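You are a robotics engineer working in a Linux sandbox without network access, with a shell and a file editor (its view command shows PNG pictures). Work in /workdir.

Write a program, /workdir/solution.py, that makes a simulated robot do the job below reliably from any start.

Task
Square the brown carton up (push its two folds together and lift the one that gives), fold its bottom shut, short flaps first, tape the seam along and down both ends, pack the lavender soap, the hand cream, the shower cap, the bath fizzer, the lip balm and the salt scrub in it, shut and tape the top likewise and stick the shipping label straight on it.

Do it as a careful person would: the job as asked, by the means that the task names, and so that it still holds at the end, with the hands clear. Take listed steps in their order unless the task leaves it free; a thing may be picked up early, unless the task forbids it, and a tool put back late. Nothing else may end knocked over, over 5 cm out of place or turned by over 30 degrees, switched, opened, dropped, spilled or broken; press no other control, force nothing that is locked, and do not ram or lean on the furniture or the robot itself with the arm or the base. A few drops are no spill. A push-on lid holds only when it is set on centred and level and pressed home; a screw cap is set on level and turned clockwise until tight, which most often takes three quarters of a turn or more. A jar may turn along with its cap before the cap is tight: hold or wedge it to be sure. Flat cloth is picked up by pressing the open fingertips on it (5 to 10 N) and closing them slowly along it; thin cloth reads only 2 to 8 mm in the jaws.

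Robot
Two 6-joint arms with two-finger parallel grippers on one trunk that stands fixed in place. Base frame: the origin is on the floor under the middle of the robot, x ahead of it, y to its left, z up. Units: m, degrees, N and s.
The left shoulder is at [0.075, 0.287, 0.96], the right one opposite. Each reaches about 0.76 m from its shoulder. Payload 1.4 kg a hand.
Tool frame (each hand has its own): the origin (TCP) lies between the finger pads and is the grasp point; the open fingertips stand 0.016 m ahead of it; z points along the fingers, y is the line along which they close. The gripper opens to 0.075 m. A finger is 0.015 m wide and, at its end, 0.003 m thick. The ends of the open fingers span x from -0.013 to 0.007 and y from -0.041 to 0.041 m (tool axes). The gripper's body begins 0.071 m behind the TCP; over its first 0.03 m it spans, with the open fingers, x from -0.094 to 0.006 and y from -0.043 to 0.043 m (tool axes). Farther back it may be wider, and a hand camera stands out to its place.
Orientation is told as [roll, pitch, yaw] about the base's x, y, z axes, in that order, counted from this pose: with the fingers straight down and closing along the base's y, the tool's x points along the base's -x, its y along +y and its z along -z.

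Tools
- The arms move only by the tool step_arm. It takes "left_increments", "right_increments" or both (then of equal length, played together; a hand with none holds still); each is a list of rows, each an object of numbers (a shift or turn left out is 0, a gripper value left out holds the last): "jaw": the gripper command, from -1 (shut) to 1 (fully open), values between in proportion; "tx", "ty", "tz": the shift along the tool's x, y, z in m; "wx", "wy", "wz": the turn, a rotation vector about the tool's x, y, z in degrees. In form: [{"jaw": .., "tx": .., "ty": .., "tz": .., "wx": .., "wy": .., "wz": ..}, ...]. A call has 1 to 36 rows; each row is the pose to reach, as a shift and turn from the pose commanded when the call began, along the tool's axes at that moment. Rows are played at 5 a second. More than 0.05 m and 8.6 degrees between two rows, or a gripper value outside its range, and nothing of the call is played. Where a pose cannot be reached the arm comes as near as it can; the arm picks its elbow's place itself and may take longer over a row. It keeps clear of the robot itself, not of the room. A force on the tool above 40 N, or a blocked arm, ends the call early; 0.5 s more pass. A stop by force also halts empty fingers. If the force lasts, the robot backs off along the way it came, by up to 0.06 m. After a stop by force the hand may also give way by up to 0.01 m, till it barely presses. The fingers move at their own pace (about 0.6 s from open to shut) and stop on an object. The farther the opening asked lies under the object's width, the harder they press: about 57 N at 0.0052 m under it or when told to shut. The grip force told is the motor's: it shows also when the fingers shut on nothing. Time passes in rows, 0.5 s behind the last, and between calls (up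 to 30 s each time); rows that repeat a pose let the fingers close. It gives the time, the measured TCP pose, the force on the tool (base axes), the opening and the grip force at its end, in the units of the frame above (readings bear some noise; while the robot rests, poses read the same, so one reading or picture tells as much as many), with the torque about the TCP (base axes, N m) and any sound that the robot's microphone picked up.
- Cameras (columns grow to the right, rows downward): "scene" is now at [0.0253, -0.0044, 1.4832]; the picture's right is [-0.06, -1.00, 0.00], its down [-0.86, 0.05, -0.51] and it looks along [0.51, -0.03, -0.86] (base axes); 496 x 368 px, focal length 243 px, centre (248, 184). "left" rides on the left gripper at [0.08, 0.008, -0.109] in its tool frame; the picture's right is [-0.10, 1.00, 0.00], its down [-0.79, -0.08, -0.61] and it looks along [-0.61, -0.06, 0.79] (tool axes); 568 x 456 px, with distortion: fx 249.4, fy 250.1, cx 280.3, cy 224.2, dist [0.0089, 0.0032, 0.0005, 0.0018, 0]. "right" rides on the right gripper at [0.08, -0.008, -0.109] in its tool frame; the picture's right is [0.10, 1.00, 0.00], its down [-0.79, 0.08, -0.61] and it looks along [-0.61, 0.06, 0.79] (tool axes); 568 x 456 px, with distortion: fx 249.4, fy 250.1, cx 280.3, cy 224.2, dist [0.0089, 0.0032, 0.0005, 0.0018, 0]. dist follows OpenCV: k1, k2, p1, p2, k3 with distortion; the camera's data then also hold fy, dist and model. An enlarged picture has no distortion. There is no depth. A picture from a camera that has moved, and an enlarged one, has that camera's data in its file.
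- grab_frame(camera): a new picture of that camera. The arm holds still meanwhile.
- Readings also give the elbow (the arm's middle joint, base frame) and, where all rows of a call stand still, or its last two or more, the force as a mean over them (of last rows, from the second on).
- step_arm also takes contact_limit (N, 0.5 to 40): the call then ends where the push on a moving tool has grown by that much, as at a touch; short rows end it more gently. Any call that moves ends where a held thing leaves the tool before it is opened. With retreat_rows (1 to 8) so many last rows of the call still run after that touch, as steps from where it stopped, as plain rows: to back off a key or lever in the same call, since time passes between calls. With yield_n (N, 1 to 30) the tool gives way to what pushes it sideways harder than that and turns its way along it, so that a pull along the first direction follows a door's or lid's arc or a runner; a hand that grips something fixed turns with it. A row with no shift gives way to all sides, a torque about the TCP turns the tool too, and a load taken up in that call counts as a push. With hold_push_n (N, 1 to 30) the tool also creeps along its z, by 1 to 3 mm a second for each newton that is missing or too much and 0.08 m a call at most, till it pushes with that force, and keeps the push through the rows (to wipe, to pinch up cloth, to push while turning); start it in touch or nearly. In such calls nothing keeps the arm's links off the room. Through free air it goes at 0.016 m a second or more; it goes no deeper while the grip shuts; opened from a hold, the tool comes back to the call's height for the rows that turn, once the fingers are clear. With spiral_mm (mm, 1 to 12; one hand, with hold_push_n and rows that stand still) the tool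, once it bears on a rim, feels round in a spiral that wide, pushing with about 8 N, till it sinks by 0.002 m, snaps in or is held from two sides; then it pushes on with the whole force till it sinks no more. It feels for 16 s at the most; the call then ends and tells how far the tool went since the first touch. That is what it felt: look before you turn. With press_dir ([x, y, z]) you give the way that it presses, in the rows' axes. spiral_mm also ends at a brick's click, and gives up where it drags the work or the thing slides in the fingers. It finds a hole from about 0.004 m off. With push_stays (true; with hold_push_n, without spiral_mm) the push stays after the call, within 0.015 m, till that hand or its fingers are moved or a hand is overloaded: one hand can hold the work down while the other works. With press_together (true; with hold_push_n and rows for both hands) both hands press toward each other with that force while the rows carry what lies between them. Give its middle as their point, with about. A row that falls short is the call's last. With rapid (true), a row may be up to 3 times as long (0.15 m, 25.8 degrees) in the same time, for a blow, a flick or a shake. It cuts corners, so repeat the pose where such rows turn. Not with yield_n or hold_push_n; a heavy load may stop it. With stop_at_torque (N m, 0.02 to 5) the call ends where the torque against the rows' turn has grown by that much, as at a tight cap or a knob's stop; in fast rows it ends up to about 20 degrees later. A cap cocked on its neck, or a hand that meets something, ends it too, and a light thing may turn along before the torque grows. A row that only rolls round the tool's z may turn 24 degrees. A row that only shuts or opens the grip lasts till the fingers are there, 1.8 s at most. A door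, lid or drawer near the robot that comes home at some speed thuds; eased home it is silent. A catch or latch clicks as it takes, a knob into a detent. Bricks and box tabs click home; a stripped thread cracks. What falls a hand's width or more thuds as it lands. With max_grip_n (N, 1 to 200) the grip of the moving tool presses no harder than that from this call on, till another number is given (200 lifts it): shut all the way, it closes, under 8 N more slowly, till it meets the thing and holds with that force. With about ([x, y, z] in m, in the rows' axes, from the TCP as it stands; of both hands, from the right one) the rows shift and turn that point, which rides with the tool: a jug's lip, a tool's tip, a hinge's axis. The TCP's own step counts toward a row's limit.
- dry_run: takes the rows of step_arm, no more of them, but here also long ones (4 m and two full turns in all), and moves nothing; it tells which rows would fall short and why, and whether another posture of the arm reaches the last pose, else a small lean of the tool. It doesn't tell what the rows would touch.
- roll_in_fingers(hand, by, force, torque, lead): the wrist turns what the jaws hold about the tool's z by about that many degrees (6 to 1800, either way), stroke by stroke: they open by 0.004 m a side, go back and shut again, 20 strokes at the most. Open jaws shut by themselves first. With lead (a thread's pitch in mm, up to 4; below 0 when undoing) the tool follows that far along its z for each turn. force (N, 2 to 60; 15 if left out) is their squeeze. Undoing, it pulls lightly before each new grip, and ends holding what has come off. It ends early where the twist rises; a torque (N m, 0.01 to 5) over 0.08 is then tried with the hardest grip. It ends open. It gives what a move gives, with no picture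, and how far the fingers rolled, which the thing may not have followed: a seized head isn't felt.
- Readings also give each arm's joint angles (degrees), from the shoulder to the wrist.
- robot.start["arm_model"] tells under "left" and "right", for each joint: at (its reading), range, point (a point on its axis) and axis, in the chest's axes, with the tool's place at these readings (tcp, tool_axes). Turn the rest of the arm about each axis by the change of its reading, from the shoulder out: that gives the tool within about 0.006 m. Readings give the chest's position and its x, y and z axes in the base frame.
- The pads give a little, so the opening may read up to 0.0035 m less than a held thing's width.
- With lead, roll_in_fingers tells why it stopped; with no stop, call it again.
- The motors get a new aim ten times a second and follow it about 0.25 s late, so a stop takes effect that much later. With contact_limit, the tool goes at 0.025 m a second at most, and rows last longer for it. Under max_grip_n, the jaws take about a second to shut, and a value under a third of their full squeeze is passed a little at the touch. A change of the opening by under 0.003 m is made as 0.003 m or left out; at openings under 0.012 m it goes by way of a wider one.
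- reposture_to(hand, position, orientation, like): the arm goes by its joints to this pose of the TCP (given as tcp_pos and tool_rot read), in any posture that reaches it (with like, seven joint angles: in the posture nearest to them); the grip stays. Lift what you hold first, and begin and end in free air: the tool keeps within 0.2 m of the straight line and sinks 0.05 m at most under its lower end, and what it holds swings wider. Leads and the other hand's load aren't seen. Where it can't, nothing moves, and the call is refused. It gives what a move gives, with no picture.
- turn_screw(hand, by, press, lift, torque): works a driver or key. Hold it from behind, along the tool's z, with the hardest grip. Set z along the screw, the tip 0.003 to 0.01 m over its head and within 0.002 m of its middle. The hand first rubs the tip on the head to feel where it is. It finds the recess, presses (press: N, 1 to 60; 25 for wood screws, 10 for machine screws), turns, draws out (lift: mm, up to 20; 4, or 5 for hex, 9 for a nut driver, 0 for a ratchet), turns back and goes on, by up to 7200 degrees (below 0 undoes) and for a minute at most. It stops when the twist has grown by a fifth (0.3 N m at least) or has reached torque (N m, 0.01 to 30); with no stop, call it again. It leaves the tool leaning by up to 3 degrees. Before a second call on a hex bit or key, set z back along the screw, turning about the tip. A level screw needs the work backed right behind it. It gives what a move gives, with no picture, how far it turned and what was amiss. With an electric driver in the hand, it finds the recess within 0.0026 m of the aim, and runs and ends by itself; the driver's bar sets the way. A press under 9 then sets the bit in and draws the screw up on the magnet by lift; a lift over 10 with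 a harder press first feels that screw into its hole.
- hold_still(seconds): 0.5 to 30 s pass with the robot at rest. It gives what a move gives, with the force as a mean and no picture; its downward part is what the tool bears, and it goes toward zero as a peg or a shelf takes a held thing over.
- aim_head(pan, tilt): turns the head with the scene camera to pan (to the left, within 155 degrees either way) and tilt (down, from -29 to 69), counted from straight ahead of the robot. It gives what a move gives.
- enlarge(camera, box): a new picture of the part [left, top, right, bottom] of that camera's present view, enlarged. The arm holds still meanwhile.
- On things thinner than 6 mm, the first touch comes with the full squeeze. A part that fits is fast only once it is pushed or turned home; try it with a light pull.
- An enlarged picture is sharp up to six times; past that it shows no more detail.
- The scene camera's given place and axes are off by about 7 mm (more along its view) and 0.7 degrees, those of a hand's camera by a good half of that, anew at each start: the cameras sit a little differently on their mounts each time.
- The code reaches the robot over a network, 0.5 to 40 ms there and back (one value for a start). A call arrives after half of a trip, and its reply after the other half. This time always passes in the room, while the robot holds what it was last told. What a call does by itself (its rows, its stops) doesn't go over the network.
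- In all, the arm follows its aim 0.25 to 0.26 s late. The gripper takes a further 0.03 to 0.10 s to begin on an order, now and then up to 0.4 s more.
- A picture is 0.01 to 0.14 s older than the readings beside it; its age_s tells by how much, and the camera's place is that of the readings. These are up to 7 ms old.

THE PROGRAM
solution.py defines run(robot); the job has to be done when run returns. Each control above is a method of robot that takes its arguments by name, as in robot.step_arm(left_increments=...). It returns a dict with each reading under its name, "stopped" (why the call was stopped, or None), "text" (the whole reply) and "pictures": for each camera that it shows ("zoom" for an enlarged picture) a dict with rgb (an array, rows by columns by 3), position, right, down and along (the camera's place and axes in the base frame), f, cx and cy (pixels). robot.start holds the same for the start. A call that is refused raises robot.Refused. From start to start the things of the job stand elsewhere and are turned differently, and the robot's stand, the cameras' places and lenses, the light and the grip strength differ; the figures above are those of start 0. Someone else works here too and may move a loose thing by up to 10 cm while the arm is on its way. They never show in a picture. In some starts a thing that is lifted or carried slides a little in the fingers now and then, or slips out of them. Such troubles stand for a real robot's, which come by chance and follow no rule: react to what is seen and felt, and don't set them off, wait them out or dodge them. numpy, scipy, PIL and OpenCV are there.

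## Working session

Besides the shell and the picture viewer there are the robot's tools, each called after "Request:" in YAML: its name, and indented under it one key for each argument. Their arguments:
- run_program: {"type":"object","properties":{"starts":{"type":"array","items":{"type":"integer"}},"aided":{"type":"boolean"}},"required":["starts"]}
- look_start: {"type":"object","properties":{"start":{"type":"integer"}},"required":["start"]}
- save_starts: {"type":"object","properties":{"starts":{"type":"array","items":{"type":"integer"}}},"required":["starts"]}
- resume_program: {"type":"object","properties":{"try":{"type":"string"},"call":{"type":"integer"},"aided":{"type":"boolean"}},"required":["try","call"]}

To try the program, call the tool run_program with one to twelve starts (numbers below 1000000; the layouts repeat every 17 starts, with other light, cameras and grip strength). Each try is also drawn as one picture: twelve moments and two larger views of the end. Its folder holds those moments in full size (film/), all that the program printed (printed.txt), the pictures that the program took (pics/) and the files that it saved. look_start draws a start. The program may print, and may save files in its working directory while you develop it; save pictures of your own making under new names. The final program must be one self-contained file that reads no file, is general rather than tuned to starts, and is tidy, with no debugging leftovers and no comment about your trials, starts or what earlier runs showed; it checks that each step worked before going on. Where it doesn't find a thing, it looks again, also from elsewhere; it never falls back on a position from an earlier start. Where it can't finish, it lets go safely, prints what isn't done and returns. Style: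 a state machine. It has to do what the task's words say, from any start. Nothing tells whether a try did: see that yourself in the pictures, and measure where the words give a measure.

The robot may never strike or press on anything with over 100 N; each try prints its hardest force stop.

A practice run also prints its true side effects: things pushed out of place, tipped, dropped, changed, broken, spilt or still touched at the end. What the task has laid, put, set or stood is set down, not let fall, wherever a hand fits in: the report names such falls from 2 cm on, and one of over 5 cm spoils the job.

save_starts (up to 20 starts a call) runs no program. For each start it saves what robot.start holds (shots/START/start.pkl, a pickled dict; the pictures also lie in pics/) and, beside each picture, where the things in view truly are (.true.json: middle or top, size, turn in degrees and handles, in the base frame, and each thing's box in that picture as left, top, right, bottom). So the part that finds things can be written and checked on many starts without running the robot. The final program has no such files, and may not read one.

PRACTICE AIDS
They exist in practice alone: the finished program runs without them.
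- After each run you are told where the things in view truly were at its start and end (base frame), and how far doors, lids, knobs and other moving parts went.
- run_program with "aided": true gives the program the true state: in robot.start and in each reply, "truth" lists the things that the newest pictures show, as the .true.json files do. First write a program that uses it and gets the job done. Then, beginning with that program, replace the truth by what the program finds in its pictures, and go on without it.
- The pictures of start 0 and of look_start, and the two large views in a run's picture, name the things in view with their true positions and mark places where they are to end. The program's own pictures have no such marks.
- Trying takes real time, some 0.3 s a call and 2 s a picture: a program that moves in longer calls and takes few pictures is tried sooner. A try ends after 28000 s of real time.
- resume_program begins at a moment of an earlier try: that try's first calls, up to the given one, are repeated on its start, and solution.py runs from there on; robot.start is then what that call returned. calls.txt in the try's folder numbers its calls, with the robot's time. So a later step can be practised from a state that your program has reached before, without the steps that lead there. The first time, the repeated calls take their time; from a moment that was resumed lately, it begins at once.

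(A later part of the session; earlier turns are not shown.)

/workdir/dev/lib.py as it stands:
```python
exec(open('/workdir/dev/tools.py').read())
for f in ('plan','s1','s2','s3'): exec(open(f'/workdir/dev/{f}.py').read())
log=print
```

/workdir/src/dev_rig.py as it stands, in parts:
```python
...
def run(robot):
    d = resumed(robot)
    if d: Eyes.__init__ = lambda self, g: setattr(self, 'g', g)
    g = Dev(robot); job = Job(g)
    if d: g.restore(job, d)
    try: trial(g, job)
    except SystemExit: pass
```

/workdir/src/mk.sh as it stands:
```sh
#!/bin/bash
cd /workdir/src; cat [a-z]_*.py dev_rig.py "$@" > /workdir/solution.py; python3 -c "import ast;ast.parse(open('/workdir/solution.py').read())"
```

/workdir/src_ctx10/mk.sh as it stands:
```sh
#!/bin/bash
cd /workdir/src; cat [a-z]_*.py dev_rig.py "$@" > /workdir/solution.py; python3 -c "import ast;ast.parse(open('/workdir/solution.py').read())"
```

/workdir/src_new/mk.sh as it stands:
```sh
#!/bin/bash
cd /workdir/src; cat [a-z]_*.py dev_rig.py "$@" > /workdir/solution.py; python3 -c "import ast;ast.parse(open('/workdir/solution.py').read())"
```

```bash
cd /workdir/src; cat > x3.py <<'E'
def trial(g, job):
    job.run()
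E
./mk.sh x3.py; cat lib.py; ls ../runs | tail -5
```

```text
import glob, json
for f in sorted(glob.glob('/workdir/src/[a-z]_*.py')) + ['/workdir/src/dev_rig.py']: exec(open(f).read())
exec(open('/workdir/dev/tools.py').read().split('\n', 1)[1])
log = print
def as_view(d):
    v = View.__new__(View); v.__dict__.update(d); v.nearest = None; v.tints = {}; return v
def cal(run):
    views, shots, mount = pickle.load(open(f'/workdir/runs/{run}/cal.pkl', 'rb')); return [as_view(v) for v in views], shots, mount
def sheet(ims, cols, scale=1, f='/workdir/pics/m.png'):
    H, W = max(i.shape[0] for i in ims), max(i.shape[1] for i in ims); out = np.zeros((H * -(-len(ims) // cols), W * cols, 3), np.uint8)
    for k, i in enumerate(ims): out[k // cols * H:, k % cols * W:][:i.shape[0], :i.shape[1]] = i
    save(f, cv2.resize(out, None, fx=scale, fy=scale, interpolation=cv2.INTER_AREA))
class FakeG:
    def correct(self, h, shift, zero): SHIFT[h] += shift; ZERO[h] += zero
def recal(run):
    for h in HANDS: SHIFT[h] *= 0; ZERO[h] *= 0
    views, shots, mount = cal(run); e = Eyes.__new__(Eyes); e.g = FakeG(); e.mount = mount; e.whole = as_view(views[0].__dict__); e.solve(views, shots)
    for v, T in zip(views, [e.whole.T] * 4 + [fk(h, q + ZERO[h]) @ e.mount[h] for h, q in shots]): v.T, v.eye = T, T[:3, 3]
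    e.views = views; return e
def six(D): return f'{(D[:3,3]*1000).round(1)} {np.degrees(rotvec(D[:3,:3])).round(2)}'
def gauge(views,T):
    tr=truths(T); items=[]; names=[n for n in ('gun','carton','tray','feeder') if n in tr]
    for v in views:
        for n in names:
            shape,y=tr[n]; k=shape.visible(v,y,[tr[m] for m in names if m!=n]); k[::2]=False
            if k.sum()>20: items.append((v,*[a[0] for a in shape.points(y[None],k)]))
    rng=np.random.default_rng(0); g=np.zeros(6); w=V(*[.006]*3,*[.012]*3); C=pose([.45,.1,.75])
    for blur in np.geomspace(.01,.001,14):
        rows=g+w*rng.normal(size=(250,6)); G=np.array([C@nudge(r)@inv(C) for r in rows]); RT=G[:,:3,:3].transpose(0,2,1)
        tot=sum(v.match(p@RT+G[:,None,:3,3],d@RT,blur).sum(1) for v,p,d in items); b=rows[np.argsort(-tot)[:20]]; g,w=b.mean(0),.7*b.std(0)+.4*w
    return C@nudge(g)@inv(C),six(nudge(g)),(tot.max()/sum(len(p) for _,p,_ in items)).round(2)

def survey(run):
    views, truth, head, mount, zero = pickle.load(open(f'/workdir/runs/{run}/survey.pkl', 'rb')); return [as_view(v) for v in views], truth
def overlay(view, *pairs, scale=2, crop=False):
    im = cv2.resize(view.rgb, None, fx=scale, fy=scale, interpolation=cv2.INTER_CUBIC); allp = []
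    for shape, x in pairs:
        seen = shape.visible(view, V(*x)); P, D = shape.points(V(*x)[None], seen)
        if not seen.any(): continue
        for p, m in zip((view.pixel(P[0]) + .5) * scale - .5, view.match(P, D, 0)[0]):
            cv2.circle(im, tuple((p * 8).round().astype(int)), 9, (0, 255, 0) if m > .3 else (255, 0, 255), -1, cv2.LINE_AA, 3); allp.append(p)
    if crop and allp:
        lo, hi = np.maximum(np.min(allp, 0) - 25, 0).astype(int), (np.max(allp, 0) + 25).astype(int); im = im[lo[1]:hi[1], lo[0]:hi[0]]
    return np.ascontiguousarray(im)
def survey2(run):
    vs, T, hs, G, c = pickle.load(open(f'/workdir/runs/{run}/survey2.pkl', 'rb')); return [as_view(v) for v in vs], T, [as_view(v) for v in hs], G
def best_views(views, shape, x, n):
    return sorted(views, key=lambda v: -shape.visible(v, x).sum() / np.linalg.norm(v.eye - V(*x[:2], TABLE)))[:n]
HEAD11 = nudge(np.r_[V(10.7, -9, 15.7) / 1000, np.radians([-.73, .52, -.14])])
def old_views(run):
    tr = [(n, T) for n, k, T in each(run, 'truth') if k == 'enlarge']; fs = sorted(glob.glob(f'/workdir/runs/{run}/pics/*zoom.png'))[-len(tr):]
    st = {d['n']: d for d in each(run, 'states')} if os.path.exists(f'/workdir/runs/{run}/states.pkl') else {}
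    for (n, T), f in zip(tr, fs):
        pic = load(f); arms = np.zeros((0, 3)), np.zeros(0)
        if n - 1 in st: arms = [np.concatenate(p) for p in zip(*[swept(h, [shifted(st[n - 1]['aim'][h], V(.01, -.002, .004))], hand_balls(.03)) for h in HANDS])]
        yield n, View(pic, given_pose(pic) @ HEAD11, arms), T
070_start4
071_start11
071_start2
071_start4
071_start7
```

Request:
run_program:
  starts: [11,1,8,9]
  aided: true

```text
start 11: the program ran to its end; ended at 338 s after 256 calls; force stops 0; side effects: none; picture: runs/072_start11/film.png
truly, at the start (base frame, m): lavender soap middle [0.336, -0.424, 0.758], turned -1.0 degrees; brown carton inside top [0.382, 0.14, 0.818], turned -79.0 degrees; hand cream middle [0.356, -0.34, 0.759], turned -7.0 degrees; shower cap middle [0.342, -0.254, 0.757], turned -1.0 degrees; bath fizzer middle [0.457, -0.262, 0.762], turned -7.0 degrees; lip balm middle [0.459, -0.347, 0.754], turned -4.0 degrees; salt scrub middle [0.441, -0.428, 0.762], turned -4.0 degrees; shipping label middle [0.589, 0.221, 0.815], turned -99.0 degrees; brown carton front bottom flap middle [0.339, 0.132, 0.742], turned to 0.0 degrees (shut 90.0, open 0.0); brown carton back bottom flap middle [0.367, -0.015, 0.751], turned to 0.0 degrees (shut 90.0, open 0.0); brown carton left bottom flap middle [0.336, 0.167, 0.748], turned to 0.0 degrees (shut 90.0, open 0.0); brown carton right bottom flap middle [0.377, -0.049, 0.744], turned to -0.0 degrees (shut 90.0, open 0.0); gift tray middle [0.391, -0.342, 0.745], turned -4.0 degrees; brown carton back wall middle [0.454, 0.001, 0.751], turned to 178.0 degrees (shut 90.0, open 0.0); brown carton left wall middle [0.419, 0.183, 0.748], turned to 2.0 degrees (shut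 90.0, open 0.0); brown carton right wall middle [0.461, -0.034, 0.744], turned to 2.0 degrees (shut 90.0, open 0.0)
truly, at the end (base frame, m): brown carton middle [0.366, 0.125, 0.866], turned -147.0 degrees; lavender soap middle [0.336, -0.424, 0.758], turned -1.0 degrees; brown carton inside top [0.408, 0.061, 0.911], turned -147.0 degrees; hand cream middle [0.356, -0.34, 0.759], turned -7.0 degrees; shower cap middle [0.342, -0.254, 0.757], turned -1.0 degrees; bath fizzer middle [0.457, -0.262, 0.762], turned -7.0 degrees; lip balm middle [0.459, -0.347, 0.754], turned -4.0 degrees; salt scrub middle [0.441, -0.428, 0.762], turned -4.0 degrees; shipping label middle [0.589, 0.221, 0.815], turned -99.0 degrees; brown carton front bottom flap middle [0.366, 0.126, 0.955], turned to -0.5 degrees (shut 90.0, open 0.0); gift tray middle [0.391, -0.342, 0.745], turned -4.0 degrees; brown carton left bottom flap middle [0.481, 0.11, 0.946], turned to 30.6 degrees (shut 90.0, open 0.0); red tape gun middle [0.446, 0.441, 0.769], turned -55.0 degrees; brown carton front top flap middle [0.369, 0.121, 0.777], turned to 8.2 degrees (shut 90.0, open 0.0); brown carton left wall middle [0.498, 0.119, 0.866], turned to 86.3 degrees (shut 90.0, open 0.0); brown carton right bottom flap middle [0.341, 0.015, 0.927], turned to 67.8 degrees (shut 90.0, open 0.0)
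truly, parts that move: brown carton front bottom flap turns from 90 (shut) to 0 (open) degrees: 0 at the start, -0.8 to 0.6 on the way, -0.5 at the end; brown carton back bottom flap turns from 90 (shut) to 0 (open) degrees: 0 at the start, -21.1 to 4.5 on the way, -2.7 at the end; brown carton left bottom flap turns from 90 (shut) to 0 (open) degrees: 0 at the start, 0 to 57.5 on the way, 30.6 at the end; brown carton right bottom flap turns from 90 (shut) to 0 (open) degrees: -0 at the start, -0 to 132 on the way, 67.8 at the end; brown carton back wall turns from 90 (shut) to 0 (open) degrees: 178 at the start, 45 to 178 on the way, 93.7 at the end; brown carton left wall turns from 90 (shut) to 0 (open) degrees: 2 at the start, 2 to 135 on the way, 86.3 at the end; brown carton right wall turns from 90 (shut) to 0 (open) degrees: 2 at the start, 2 to 135 on the way, 86.3 at the end; brown carton back top flap turns from 90 (shut) to 0 (open) degrees: 0 at the start, -0.1 to 1.4 on the way, 1.4 at the end
Trouble with folding the first long flap: the flap has sprung back

start 1: the program ran to its end; ended at 250 s after 196 calls; force stops 0; side effects: none; picture: runs/072_start1/film.png
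truly, at the start (base frame, m): lavender soap middle [0.393, -0.239, 0.758], turned -93.0 degrees; brown carton inside top [0.456, 0.127, 0.818], turned -107.0 degrees; hand cream middle [0.476, -0.263, 0.759], turned -99.0 degrees; shower cap middle [0.562, -0.252, 0.757], turned -93.0 degrees; bath fizzer middle [0.551, -0.366, 0.762], turned -99.0 degrees; lip balm middle [0.465, -0.365, 0.754], turned -96.0 degrees; salt scrub middle [0.385, -0.344, 0.762], turned -96.0 degrees; shipping label middle [0.645, 0.304, 0.815], turned -96.0 degrees; brown carton back bottom flap middle [0.37, -0.003, 0.751], turned to 0.0 degrees (shut 90.0, open 0.0); brown carton right bottom flap middle [0.364, -0.038, 0.744], turned to -0.0 degrees (shut 90.0, open 0.0); brown carton right wall middle [0.445, -0.063, 0.744], turned to 2.0 degrees (shut 90.0, open 0.0); brown carton front bottom flap middle [0.414, 0.14, 0.742], turned to 0.0 degrees (shut 90.0, open 0.0); gift tray middle [0.472, -0.298, 0.745], turned -96.0 degrees; brown carton back wall middle [0.455, -0.029, 0.751], turned to 178.0 degrees (shut 90.0, open 0.0); brown carton left bottom flap middle [0.428, 0.173, 0.748], turned to 0.0 degrees (shut 90.0, open 0.0); brown carton right top flap middle [0.526, -0.088, 0.744], turned to -0.0 degrees (shut 90.0, open 0.0)
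truly, at the end (base frame, m): brown carton middle [0.407, 0.086, 0.866], turned -149.0 degrees; lavender soap middle [0.393, -0.239, 0.758], turned -93.0 degrees; brown carton inside top [0.446, 0.02, 0.911], turned -149.0 degrees; hand cream middle [0.476, -0.263, 0.759], turned -99.0 degrees; shower cap middle [0.562, -0.252, 0.757], turned -93.0 degrees; bath fizzer middle [0.551, -0.366, 0.762], turned -99.0 degrees; lip balm middle [0.465, -0.365, 0.754], turned -96.0 degrees; salt scrub middle [0.385, -0.344, 0.762], turned -96.0 degrees; shipping label middle [0.645, 0.304, 0.815], turned -96.0 degrees; brown carton front bottom flap middle [0.406, 0.087, 0.955], turned to -2.4 degrees (shut 90.0, open 0.0); brown carton right bottom flap middle [0.343, -0.041, 0.951], turned to -1.4 degrees (shut 90.0, open 0.0); gift tray middle [0.472, -0.298, 0.745], turned -96.0 degrees; brown carton right wall middle [0.344, -0.04, 0.866], turned to 84.7 degrees (shut 90.0, open 0.0); brown carton back bottom flap middle [0.475, -0.055, 0.955], turned to -4.4 degrees (shut 90.0, open 0.0); red tape gun middle [0.474, 0.5, 0.769], turned -55.0 degrees; brown carton front top flap middle [0.407, 0.085, 0.778], turned to 1.0 degrees (shut 90.0, open 0.0)
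truly, parts that move: brown carton back bottom flap turns from 90 (shut) to 0 (open) degrees: 0 at the start, -24.3 to 0.9 on the way, -4.4 at the end; brown carton right bottom flap turns from 90 (shut) to 0 (open) degrees: -0 at the start, -1.6 to -0 on the way, -1.4 at the end; brown carton right wall turns from 90 (shut) to 0 (open) degrees: 2 at the start, 2 to 135 on the way, 84.7 at the end; brown carton front bottom flap turns from 90 (shut) to 0 (open) degrees: 0 at the start, -2.4 to 0.2 on the way, -2.4 at the end; brown carton back wall turns from 90 (shut) to 0 (open) degrees: 178 at the start, 45 to 178 on the way, 95.3 at the end; brown carton left bottom flap turns from 90 (shut) to 0 (open) degrees: 0 at the start, 0 to 95.9 on the way, 48.7 at the end; brown carton right top flap turns from 90 (shut) to 0 (open) degrees: -0 at the start, -0 to -0 on the way, 0 at the end; brown carton back top flap turns from 90 (shut) to 0 (open) degrees: 0 at the start, 0 to 0 on the way, -0 at the end
Trouble with folding the first short flap: the flap has sprung back

start 8: the program ran to its end; ended at 224 s after 184 calls; force stops 1, the hardest at 40 N; side effects: pc carton back bottom is still touched; pc carton left bottom is still touched; picture: runs/072_start8/film.png
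truly, at the start (base frame, m): brown carton middle [0.396, 0.1, 0.742], turned -68.0 degrees; lavender soap middle [0.515, -0.368, 0.758], turned 90.0 degrees; brown carton inside top [0.355, 0.083, 0.818], turned -68.0 degrees; hand cream middle [0.431, -0.349, 0.759], turned 84.0 degrees; shower cap middle [0.345, -0.364, 0.757], turned 90.0 degrees; bath fizzer middle [0.351, -0.25, 0.762], turned 84.0 degrees; lip balm middle [0.436, -0.246, 0.754], turned 87.0 degrees; salt scrub middle [0.517, -0.263, 0.762], turned 87.0 degrees; shipping label middle [0.605, 0.296, 0.815], turned -93.0 degrees; gift tray middle [0.432, -0.314, 0.745], turned 87.0 degrees; brown carton left bottom flap middle [0.304, 0.1, 0.748], turned to 0.0 degrees (shut 90.0, open 0.0); brown carton front bottom flap middle [0.314, 0.066, 0.742], turned to 0.0 degrees (shut 90.0, open 0.0); brown carton left wall middle [0.383, 0.132, 0.748], turned to 2.0 degrees (shut 90.0, open 0.0); brown carton right bottom flap middle [0.387, -0.103, 0.744], turned to -0.0 degrees (shut 90.0, open 0.0); brown carton back bottom flap middle [0.37, -0.072, 0.751], turned to 0.0 degrees (shut 90.0, open 0.0); brown carton back wall middle [0.453, -0.039, 0.751], turned to 178.0 degrees (shut 90.0, open 0.0)
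truly, at the end (base frame, m): brown carton middle [0.333, 0.074, 0.866], turned -145.0 degrees; lavender soap middle [0.515, -0.368, 0.758], turned 90.0 degrees; brown carton inside top [0.377, 0.011, 0.911], turned -145.0 degrees; hand cream middle [0.431, -0.349, 0.759], turned 84.0 degrees; shower cap middle [0.345, -0.364, 0.757], turned 90.0 degrees; bath fizzer middle [0.351, -0.25, 0.762], turned 84.0 degrees; lip balm middle [0.436, -0.246, 0.754], turned 87.0 degrees; salt scrub middle [0.517, -0.263, 0.762], turned 87.0 degrees; shipping label middle [0.605, 0.296, 0.815], turned -93.0 degrees; brown carton left bottom flap middle [0.456, 0.066, 0.946], turned to 31.8 degrees (shut 90.0, open 0.0); brown carton back bottom flap middle [0.428, -0.047, 0.955], turned to -0.4 degrees (shut 90.0, open 0.0); brown carton left wall middle [0.472, 0.078, 0.866], turned to 92.9 degrees (shut 90.0, open 0.0); brown carton right bottom flap middle [0.289, -0.051, 0.951], turned to 0.0 degrees (shut 90.0, open 0.0); brown carton back wall middle [0.428, -0.047, 0.866], turned to 87.1 degrees (shut 90.0, open 0.0); brown carton left top flap middle [0.472, 0.078, 0.782], turned to 0.0 degrees (shut 90.0, open 0.0); brown carton right wall middle [0.289, -0.051, 0.867], turned to 92.9 degrees (shut 90.0, open 0.0)
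truly, parts that move: brown carton left bottom flap turns from 90 (shut) to 0 (open) degrees: 0 at the start, 0 to 49.3 on the way, 31.8 at the end; brown carton front bottom flap turns from 90 (shut) to 0 (open) degrees: 0 at the start, 0 to 0 on the way, 0 at the end; brown carton left wall turns from 90 (shut) to 0 (open) degrees: 2 at the start, 2 to 135 on the way, 92.9 at the end; brown carton right bottom flap turns from 90 (shut) to 0 (open) degrees: -0 at the start, -0 to -0 on the way, 0 at the end; brown carton back bottom flap turns from 90 (shut) to 0 (open) degrees: 0 at the start, -7.9 to 0 on the way, -0.4 at the end; brown carton back wall turns from 90 (shut) to 0 (open) degrees: 178 at the start, 45 to 178 on the way, 87.1 at the end; brown carton back top flap turns from 90 (shut) to 0 (open) degrees: 0 at the start, 0 to 0 on the way, 0 at the end; brown carton front top flap turns from 90 (shut) to 0 (open) degrees: 0 at the start, 0 to 1.1 on the way, 1.1 at the end
Trouble with folding the first short flap: stopped in row 1 (left hand): the force on the tool passed its limit at 40 N (the readings are from after the stop); the commanded pose is now the measured one

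start 9: the program ran to its end; ended at 109 s after 63 calls; force stops 0; side effects: none; picture: runs/072_start9/film.png
truly, at the start (base frame, m): lavender soap middle [0.305, -0.203, 0.758], turned -107.0 degrees; brown carton inside top [0.336, 0.148, 0.818], turned -74.0 degrees; hand cream middle [0.379, -0.247, 0.759], turned -113.0 degrees; shower cap middle [0.466, -0.257, 0.757], turned -107.0 degrees; bath fizzer middle [0.426, -0.365, 0.762], turned -113.0 degrees; lip balm middle [0.344, -0.343, 0.754], turned -110.0 degrees; salt scrub middle [0.271, -0.303, 0.762], turned -110.0 degrees; shipping label middle [0.543, 0.267, 0.815], turned -98.0 degrees; gift tray middle [0.367, -0.28, 0.745], turned -110.0 degrees; brown carton front bottom flap middle [0.294, 0.136, 0.742], turned to 0.0 degrees (shut 90.0, open 0.0); brown carton left bottom flap middle [0.288, 0.171, 0.748], turned to 0.0 degrees (shut 90.0, open 0.0); brown carton back bottom flap middle [0.334, -0.008, 0.751], turned to 0.0 degrees (shut 90.0, open 0.0); brown carton right bottom flap middle [0.347, -0.041, 0.744], turned to -0.0 degrees (shut 90.0, open 0.0); brown carton left wall middle [0.37, 0.194, 0.748], turned to 2.0 degrees (shut 90.0, open 0.0); brown carton back wall middle [0.419, 0.015, 0.751], turned to 178.0 degrees (shut 90.0, open 0.0); brown carton left top flap middle [0.451, 0.217, 0.748], turned to 0.0 degrees (shut 90.0, open 0.0)
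truly, at the end (base frame, m): lavender soap middle [0.305, -0.203, 0.758], turned -107.0 degrees; brown carton inside top [0.336, 0.148, 0.818], turned -74.0 degrees; hand cream middle [0.379, -0.247, 0.759], turned -113.0 degrees; shower cap middle [0.466, -0.257, 0.757], turned -107.0 degrees; bath fizzer middle [0.426, -0.365, 0.762], turned -113.0 degrees; lip balm middle [0.344, -0.343, 0.754], turned -110.0 degrees; salt scrub middle [0.271, -0.303, 0.762], turned -110.0 degrees; shipping label middle [0.543, 0.267, 0.815], turned -98.0 degrees; red tape gun middle [0.386, 0.477, 0.769], turned -11.0 degrees
truly, parts that move: brown carton front bottom flap turns from 90 (shut) to 0 (open) degrees: 0 at the start, 0 to 0 on the way, 0 at the end; brown carton left bottom flap turns from 90 (shut) to 0 (open) degrees: 0 at the start, 0 to 0 on the way, 0 at the end; brown carton back bottom flap turns from 90 (shut) to 0 (open) degrees: 0 at the start, 0 to 0 on the way, 0 at the end; brown carton right bottom flap turns from 90 (shut) to 0 (open) degrees: -0 at the start, -0 to -0 on the way, -0 at the end; brown carton left wall turns from 90 (shut) to 0 (open) degrees: 2 at the start, 2 to 2 on the way, 2 at the end; brown carton back wall turns from 90 (shut) to 0 (open) degrees: 178 at the start, 178 to 178 on the way, 178 at the end; brown carton left top flap turns from 90 (shut) to 0 (open) degrees: 0 at the start, 0 to 0 on the way, 0 at the end; brown carton back top flap turns from 90 (shut) to 0 (open) degrees: 0 at the start, 0 to 0 on the way, 0 at the end
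Trouble with finding the things: the leaflet is not to be found
```

```bash
cd /workdir; cat runs/072_start11/log.txt
```

```text
== calibrate call 2 t 1 cpu 1
   adjust 4766 median 0.42 [203 208 159  64 172 196 157 159 105 124 207  51 208 168 156 110  65 176 120 167 201 132 144 183 159] rest [0.3 0.3 0.2 1.6 1.4 1.6] [0 1 4 2 2 1 2 1 2 1 1 1 2 1 1 3 3 1 1 2 2 2 3 2 2]
   adjust 5295 median 0.48 [237 196 154  66 165 194 148 159  87 104 198  72 205 154 144 107  67 157  94 144 213 126 117 177 133] rest [0.4 0.5 0.4 1.7 1.6 1.5] [0 1 4 2 2 1 3 1 3 2 1 2 1 1 1 3 3 1 1 1 3 3 4 3 2]
   calib head [  5 -10  16] [-0.91  0.83  0.04] left [10 -2  2] [-0.16  0.26 -0.5   2.62 -0.22 -1.52] [1 2 1] [0 1 0] right [9 1 5] [-0.16 -0.31  0.73  1.02 -0.27 -0.41] [-1 -4 -3] [ 0 -1  1]
== survey call 45 t 62 cpu 9
      [46] see tape gun: 581 360 0 r0.87 n271 
      [47] see tape gun: 581 360 0 r0.88 n271 
      [48] see label feeder: 587 221 -9 r0.90 n204 | true 589 221 -9
      [49] see label feeder: 588 221 -9 r0.89 n204 | true 589 221 -9
      [50] see carton: 426 147 11 3 -0 -3 -0 2 r0.78 n439 | true 426 148 11 90 nan nan nan nan
      [51] see carton: 426 152 11 3 1 -5 -1 3 r0.70 n438 | true 426 148 11 90 nan nan nan nan
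      [52] see tray: 385 -340 -4 r0.73 n165 
      [53] see tray: 388 -343 -4 r0.78 n165 
      [54] see leaflet: 790 -5 8 r0.59 n197 
      [55] see leaflet: 791 -14 8 r0.62 n197 
      [56] see lavender soap: 337 -424 -0 r0.92 n114 | true 336 -424 -1
      [57] see lavender soap: 337 -424 -0 r0.94 n114 | true 336 -424 -1
      [58] see hand cream: 358 -340 -7 r0.90 n124 | true 356 -340 -7
      [59] see hand cream: 358 -340 -7 r0.91 n124 | true 356 -340 -7
      [60] see salt scrub: 442 -428 0 r0.82 n67 | true 441 -428 -4
      [61] see salt scrub: 442 -426 0 r0.82 n67 | true 441 -428 -4
      [62] see shower cap: 343 -253 -1 r0.84 n97 | true 342 -254 -1
      [63] see shower cap: 344 -253 -0 r0.87 n97 | true 342 -254 -1
      [64] see bath fizzer: 458 -261 -7 r0.90 n88 | true 457 -262 -7
      [65] see bath fizzer: 458 -261 -7 r0.92 n88 | true 457 -262 -7
      [66] see lip balm: 460 -346 0 r0.69 n57 | true 459 -347 -4
      [67] see lip balm: 460 -346 0 r0.76 n57 | true 459 -347 -4
   edge [0.21   0.4946] 0.2698973255285452
== lay_out call 68 t 62 cpu 24
   lay out [ 0.4258  0.1523 10.8551] (np.float64(0.045), np.float64(5.709329804251142)) -> [0.397  0.0975 8.949  0.0294] 0.08211545374025042
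   choose slide_flat left 5 room 49 clear 26 apart 60
   choose slide_flat right 6 room 28 clear 27 apart 60
      [71] see carton: 426 153 11 3 1 -6 -1 3 r0.60 n367 | true 426 148 11 2 0 0 nan nan
[75] pressed l [-2 79 10] e[-2 -1  2] 1d F[  1  -3 -14] w0 | r [  -2 -147   16] e[-2  3  4] 1d F[  1   1 -10] w0
[79] slid l [-1 78 11] e[-1 -2  3] 1d F[-3 -3 -5] w0 | r [   3 -149   17] e[3 1 5] 0d F[-6 -2 -9] w0
      [81] see carton: 396 90 8 2 1 -7 -1 2 r0.55 n371 (147) (-21) | true 395 91 8 2 0 0 nan nan
      [82] see carton: 396 90 8 3 2 -7 -1 3 r0.58 n746 (323) (323) | true 395 91 8 2 0 0 nan nan
== lay_out call 82 t 105 cpu 30
   lay out [0.3958 0.0902 7.6417] (np.float64(0.0), np.float64(0.22439367854641254)) -> [0.3766 0.0961 6.3214 0.0479] 0.043801677733270344
== square call 82 t 105 cpu 30
   choose push_folds left 0 room 44 clear 16 apart 60
   choose push_folds right 1 room 15 clear 25 apart 60
      [85] see carton: 396 90 8 2 1 -7 -2 3 r0.50 n456 | true 395 91 8 2 0 nan nan nan
      [86] see carton: 396 90 8 2 1 -8 -2 3 r0.53 n912 | true 395 91 8 2 0 nan nan nan
   call 89 | stopped in row 4 (left hand): CONTACT
[89] table l [ -2 127   3] e[-2 -1  0] 1d F[-2 -1  0] w0
   call 90 | stopped in row 5 (right hand): CONTACT
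[90] table r [   1 -281    3] e[ 0  0 -1] 0d F[ 0  0 -1] w0
[95] in l [ -1 108   4] e[-1  0  0] 1d F[ 0 -2  0] w0 | r [   1 -261    7] e[1 0 0] 0d F[2 1 0] w0
[96] 2 l [  0 113   0] e[ 0  3 -4] 2d F[  1 -21  -4] w0 | r [   1 -267    7] e[ 0 -4  0] 2d F[-2 23  1] w0
      [97] snap 396 90 7 2 0 nan nan nan
[98] 5 l [  0 113   0] e[ 0  3 -4] 2d F[  0 -21  -3] w0 | r [   1 -266   12] e[ 1 -4 -3] 2d F[ 0 22  1] w0
[99] 9 l [  0 113   1] e[ 0  3 -4] 2d F[ -2 -19  -3] w0 | r [   2 -264   23] e[ 1 -2 -2] 2d F[ 1 19  0] w0
[100] 15 l [  1 112   1] e[ 1  2 -3] 1d F[  2 -13  -4] w0 | r [   3 -260   38] e[ 2 -1 -2] 1d F[ 0 14  0] w0
      [101] snap 396 90 8 14 0 nan -0 nan
[102] 25 l [  1 112   2] e[ 1  2 -2] 1d F[ -2 -10  -1] w0 | r [   2 -251   60] e[ 2  0 -3] 0d F[-1 11  0] w0
[103] 40 l [  2 113   1] e[ 2  3 -3] 1d F[-3 -7 -1] w0 | r [   2 -233   91] e[ 1 -1 -2] 0d F[0 6 0] w0
[104] 55 l [  2 112   2] e[ 2  2 -3] 1d F[-3 -7  2] w0 | r [   1 -209  117] e[ 1 -5 -1] 1d F[ 1  5 -2] w0
      [105] snap 396 91 7 50 0 nan -0 nan
[106] 70 l [  3 113   2] e[ 3  2 -4] 1d F[ 1 -4  2] w0 | r [   2 -175  139] e[ 1 -5  3] 1d F[ 3  7 -7] w0
[107] 85 l [  2 116  12] e[ 2  1 -4] 1d F[-1 -1  4] w0 | r [   3 -127  144] e[ 3  4 -1] 1d F[4 3 0] w0
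[108] 88 l [  2 116  14] e[ 2  1 -3] 1d F[ 2 -1  2] w0 | r [   3 -119  145] e[ 3  5 -1] 2d F[4 3 0] w0
[109] 92 l [  2 116  17] e[ 1  0 -2] 1d F[-1 -1  1] w0 | r [   4 -107  145] e[ 3  7 -1] 2d F[5 4 1] w0
[110] 100 l [  1 118  16] e[ 1  2 -3] 2d F[ 2 -1 -1] w0 | r [  4 -87 141] e[ 3  6 -2] 1d F[4 4 0] w0
      [111] snap 396 97 8 103 0 nan -0 nan
      [115] see carton: 397 97 8 39 1 -13 -5 4 r0.59 n469 (208) (34) | true 395 95 7 39 0 nan -0 nan
      [116] see carton: 397 97 8 38 1 -13 -6 3 r0.64 n938 (459) (73) | true 395 95 7 39 0 nan -0 nan
== overbend call 116 t 142 cpu 38
   choose overbend right 1 room 18 clear 60 apart 60
   choose overbend left 1 room 24 clear 14 apart 60
[125] 104.0 l [  0 118   5] e[ 0  3 -3] 1d F[-1 -1 -1] w0 | r [  0 -51 145] e[0 9 1] 2d F[ 2  1 -3] w45
      [126] snap 394 101 7 105 0 nan -0 nan
[131] 135 l [ -2 230 139] e[-2  0 -1] 1d F[0 0 2] w0 | r [ -3  -1 108] e[-3  0  3] 1d F[  3   5 -11] w45
      [132] snap 394 94 7 135 nan 0 -0 nan
      [137] see carton: 394 102 7 77 5 -10 -3 -2 r0.69 n429 (230) (54) | true 394 94 7 80 0 0 nan nan
== stand call 137 t 172 cpu 39
   choose stand_up right 95 room 20 clear 27 apart 60
   stand (-0.02, 20, 42, -1)
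      [139] see carton: 393 103 8 77 6 -11 -1 -3 r0.67 n383 | true 394 94 7 80 0 0 -0 0
[144] pinched r [301  36 932] e[9 1 8] 4d F[-1  0  0] w5
      [145] snap 391 106 5 73 0 -21 -0 0
[148] stood r [417 -56 982] e[ 3  0 13] 2d F[  3   4 -25] w2
      [149] snap 414 29 32 70 0 0 -0 -1
   choose release right 6 room 16 clear 60 apart 60
      [154] see carton: 419 30 32 70 2 1 -0 -5 r0.62 n646 (305) (-20) | true 414 29 32 70 0 0 -0 -5
== ready_gun call 154 t 196 cpu 40
      [156] see tape gun: 579 361 0 r0.77 n178 | true 581 361 1
[160] gun l [-235   31  -19] e[ 0 -1  0] 0d F[ 0 -1  0] w22
== far_flap call 167 t 213 cpu 41
   trace left 3.7 21/21 22/8 23/11 24/13 25/15 26/18 28/20 18/16 21/16 27/15 33/13 33/10 35/14 35/14
   choose pinch right 40 room 59 clear 60 apart 31
   pinch (np.float64(-0.06), 40, 90)
      [169] see carton: 419 30 32 70 0 0 1 -6 r0.54 n638 | true 414 29 32 70 0 0 -0 -5
      [170] see carton: 419 30 32 70 1 1 0 -5 r0.56 n1276 | true 414 29 32 70 0 0 -0 -5
[173] pinch r [384 -75 964] e[ 0  1 -2] 0d F[1 2 0] w3
   trace left 3.2 20/25 21/9 22/11 23/13 24/15 25/18 20/16 22/16 25/15 31/17 28/25 32/14 34/14 34/14
   check  left room [18. 19. 20. 22. 24. 25. 19. 19.] apart [60 43 38 41 43 46 29 29]
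[176] 3 l [123 -39 227] e[ 5 -3  2] 2d F[-3  3 -2] w40 | r [-58 -70 225] e[2 6 1] 2d F[-2 -1 -6] w3
[178] 5 l [105 -38 227] e[ 3 -2  2] 1d F[-5  5 -2] w40 | r [-59 -69 225] e[0 6 1] 2d F[-1 -1 -3] w3
      [179] snap 389 29 34 86 19 -1 -0 -1
[182] 8 l [ 80 -32 216] e[4 4 3] 2d F[-3 -3 -2] w40 | r [-61 -78 225] e[-1 -3  0] 1d F[ 6 -1 -6] w3
[186] 11 l [ 85 -26 194] e[ 29 -17  18] 9d F[-12  -2 -18] w0 | r [-64 -80 224] e[-5 -5 -1] 1d F[ 8  0 -6] w3
[189] 14 l [107 -35 175] e[ 41 -35  36] 15d F[-14  -1 -33] w0 | r [-67 -81 222] e[-7 -6 -2] 2d F[ 13   3 -10] w3
      [190] snap 387 11 32 93 58 -1 -0 0
   choose release right 6 room 54 clear 60 apart 60
      [197] see carton: 423 34 30 87 74 0 1 -4 r0.65 n612 (304) (301) | true 421 33 31 87 31 -1 0 nan
== near_flap call 197 t 255 cpu 46
   trace right 2.5 49/27 48/17 47/17 47/17 46/15 60/15 59/15 58/14 58/20 59/22 62/17 60/12 52/10 39/10
   choose pinch left 5 room 29 clear 60 apart 10
   pinch (np.float64(-0.08), -30, -90)
      [199] see carton: 423 34 30 86 79 -0 0 -5 r0.64 n561 | true 421 33 31 87 31 -1 0 -4
[202] pinch l [459 145 966] e[2 2 0] 1d F[ 0  0 -1] w3
   trace right 3.8 36/34 38/29 40/22 41/17 42/13 31/14 32/12 33/10 34/18 41/16 51/13 60/13 51/11 39/11
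   check  right room [36. 38. 40. 41. 43. 33. 35. 36.] apart [60 56 48 41 33 38 29 19]
[205] 3 l [ 83  77 226] e[0 0 0] 0d F[ 1 -2 -1] w3 | r [-120   36  221] e[-2  0 -4] 1d F[3 1 2] w40
[207] 5 l [ 84  77 226] e[1 0 0] 0d F[ 0  0 -6] w3 | r [-105   36  224] e[-2  0 -1] 1d F[6 2 0] w40
      [208] snap 423 34 31 90 33 0 16 -4
[211] 8 l [ 85  75 227] e[ 3 -2  1] 1d F[-5  0  0] w3 | r [-75  38 216] e[1 2 3] 1d F[ 7 -1 -2] w39
[215] 11 l [ 83  77 226] e[1 0 0] 1d F[-2  1 -1] w3 | r [-53   9 181] e[3 0 5] 1d F[ 0 -1 -2] w0
[218] 14 l [ 82  80 226] e[-1  2  0] 1d F[ 1 -1 -2] w3 | r [-67  -1 138] e[-1 -1 -1] 0d F[ 2  1 -1] w0
      [219] snap 415 35 30 89 33 1 132 -4
   choose release left 6 room 19 clear 60 apart 60
      [226] see carton: 422 26 28 89 81 0 59 -4 r0.62 n572 (267) (238) | true 420 24 28 90 nan -0 68 -4
== right_flap call 226 t 293 cpu 49
   choose plan_edge right 433 room 14 clear 13 apart 26
[231] bar l [ 58  21 169] e[ 0 -1  1] 0d F[ 1  3 -3] w0 | r [ 86 -38 290] e[ 0  2 -1] 0d F[0 1 0] w0
      [232] snap 420 25 28 90 31 -0 108 -4
[241] 24 l [ 60  25 169] e[2 3 1] 2d F[ 1 -1 -4] w0 | r [ 85  -5 268] e[ 0 -2 17] 4d F[  7   5 -22] w0
[246] 52 l [ 32 326 243] e[-1  0 -1] 0d F[2 0 1] w0 | r [ 96  24 268] e[10 -3 39] 10d F[  2   7 -20] w0
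      [247] snap 409 58 35 88 31 -0 85 4
[250] 86 l [ 32 326 243] e[-1  0 -1] 0d F[1 0 0] w0 | r [132  41 251] e[47 -3 76] 20d F[ -1   7 -27] w0
      [251] snap 416 87 32 92 30 -0 68 2
      [255] see carton: 410 54 29 90 84 -5 59 1 r0.48 n624 (184) (203) | true 404 58 33 86 31 -0 68 nan
      [256] see carton: 407 60 33 87 81 0 59 -3 r0.64 n1127 (524) (556) | true 404 58 33 86 31 -0 68 nan
TROUBLE right_flap the flap has sprung back
[256]  l [300 330 984] e[0 0 0] 0d F[0 1 0] w0 | r [ 303 -329  983] e[ 3  1 -1] 1d F[1 0 0] w0
```

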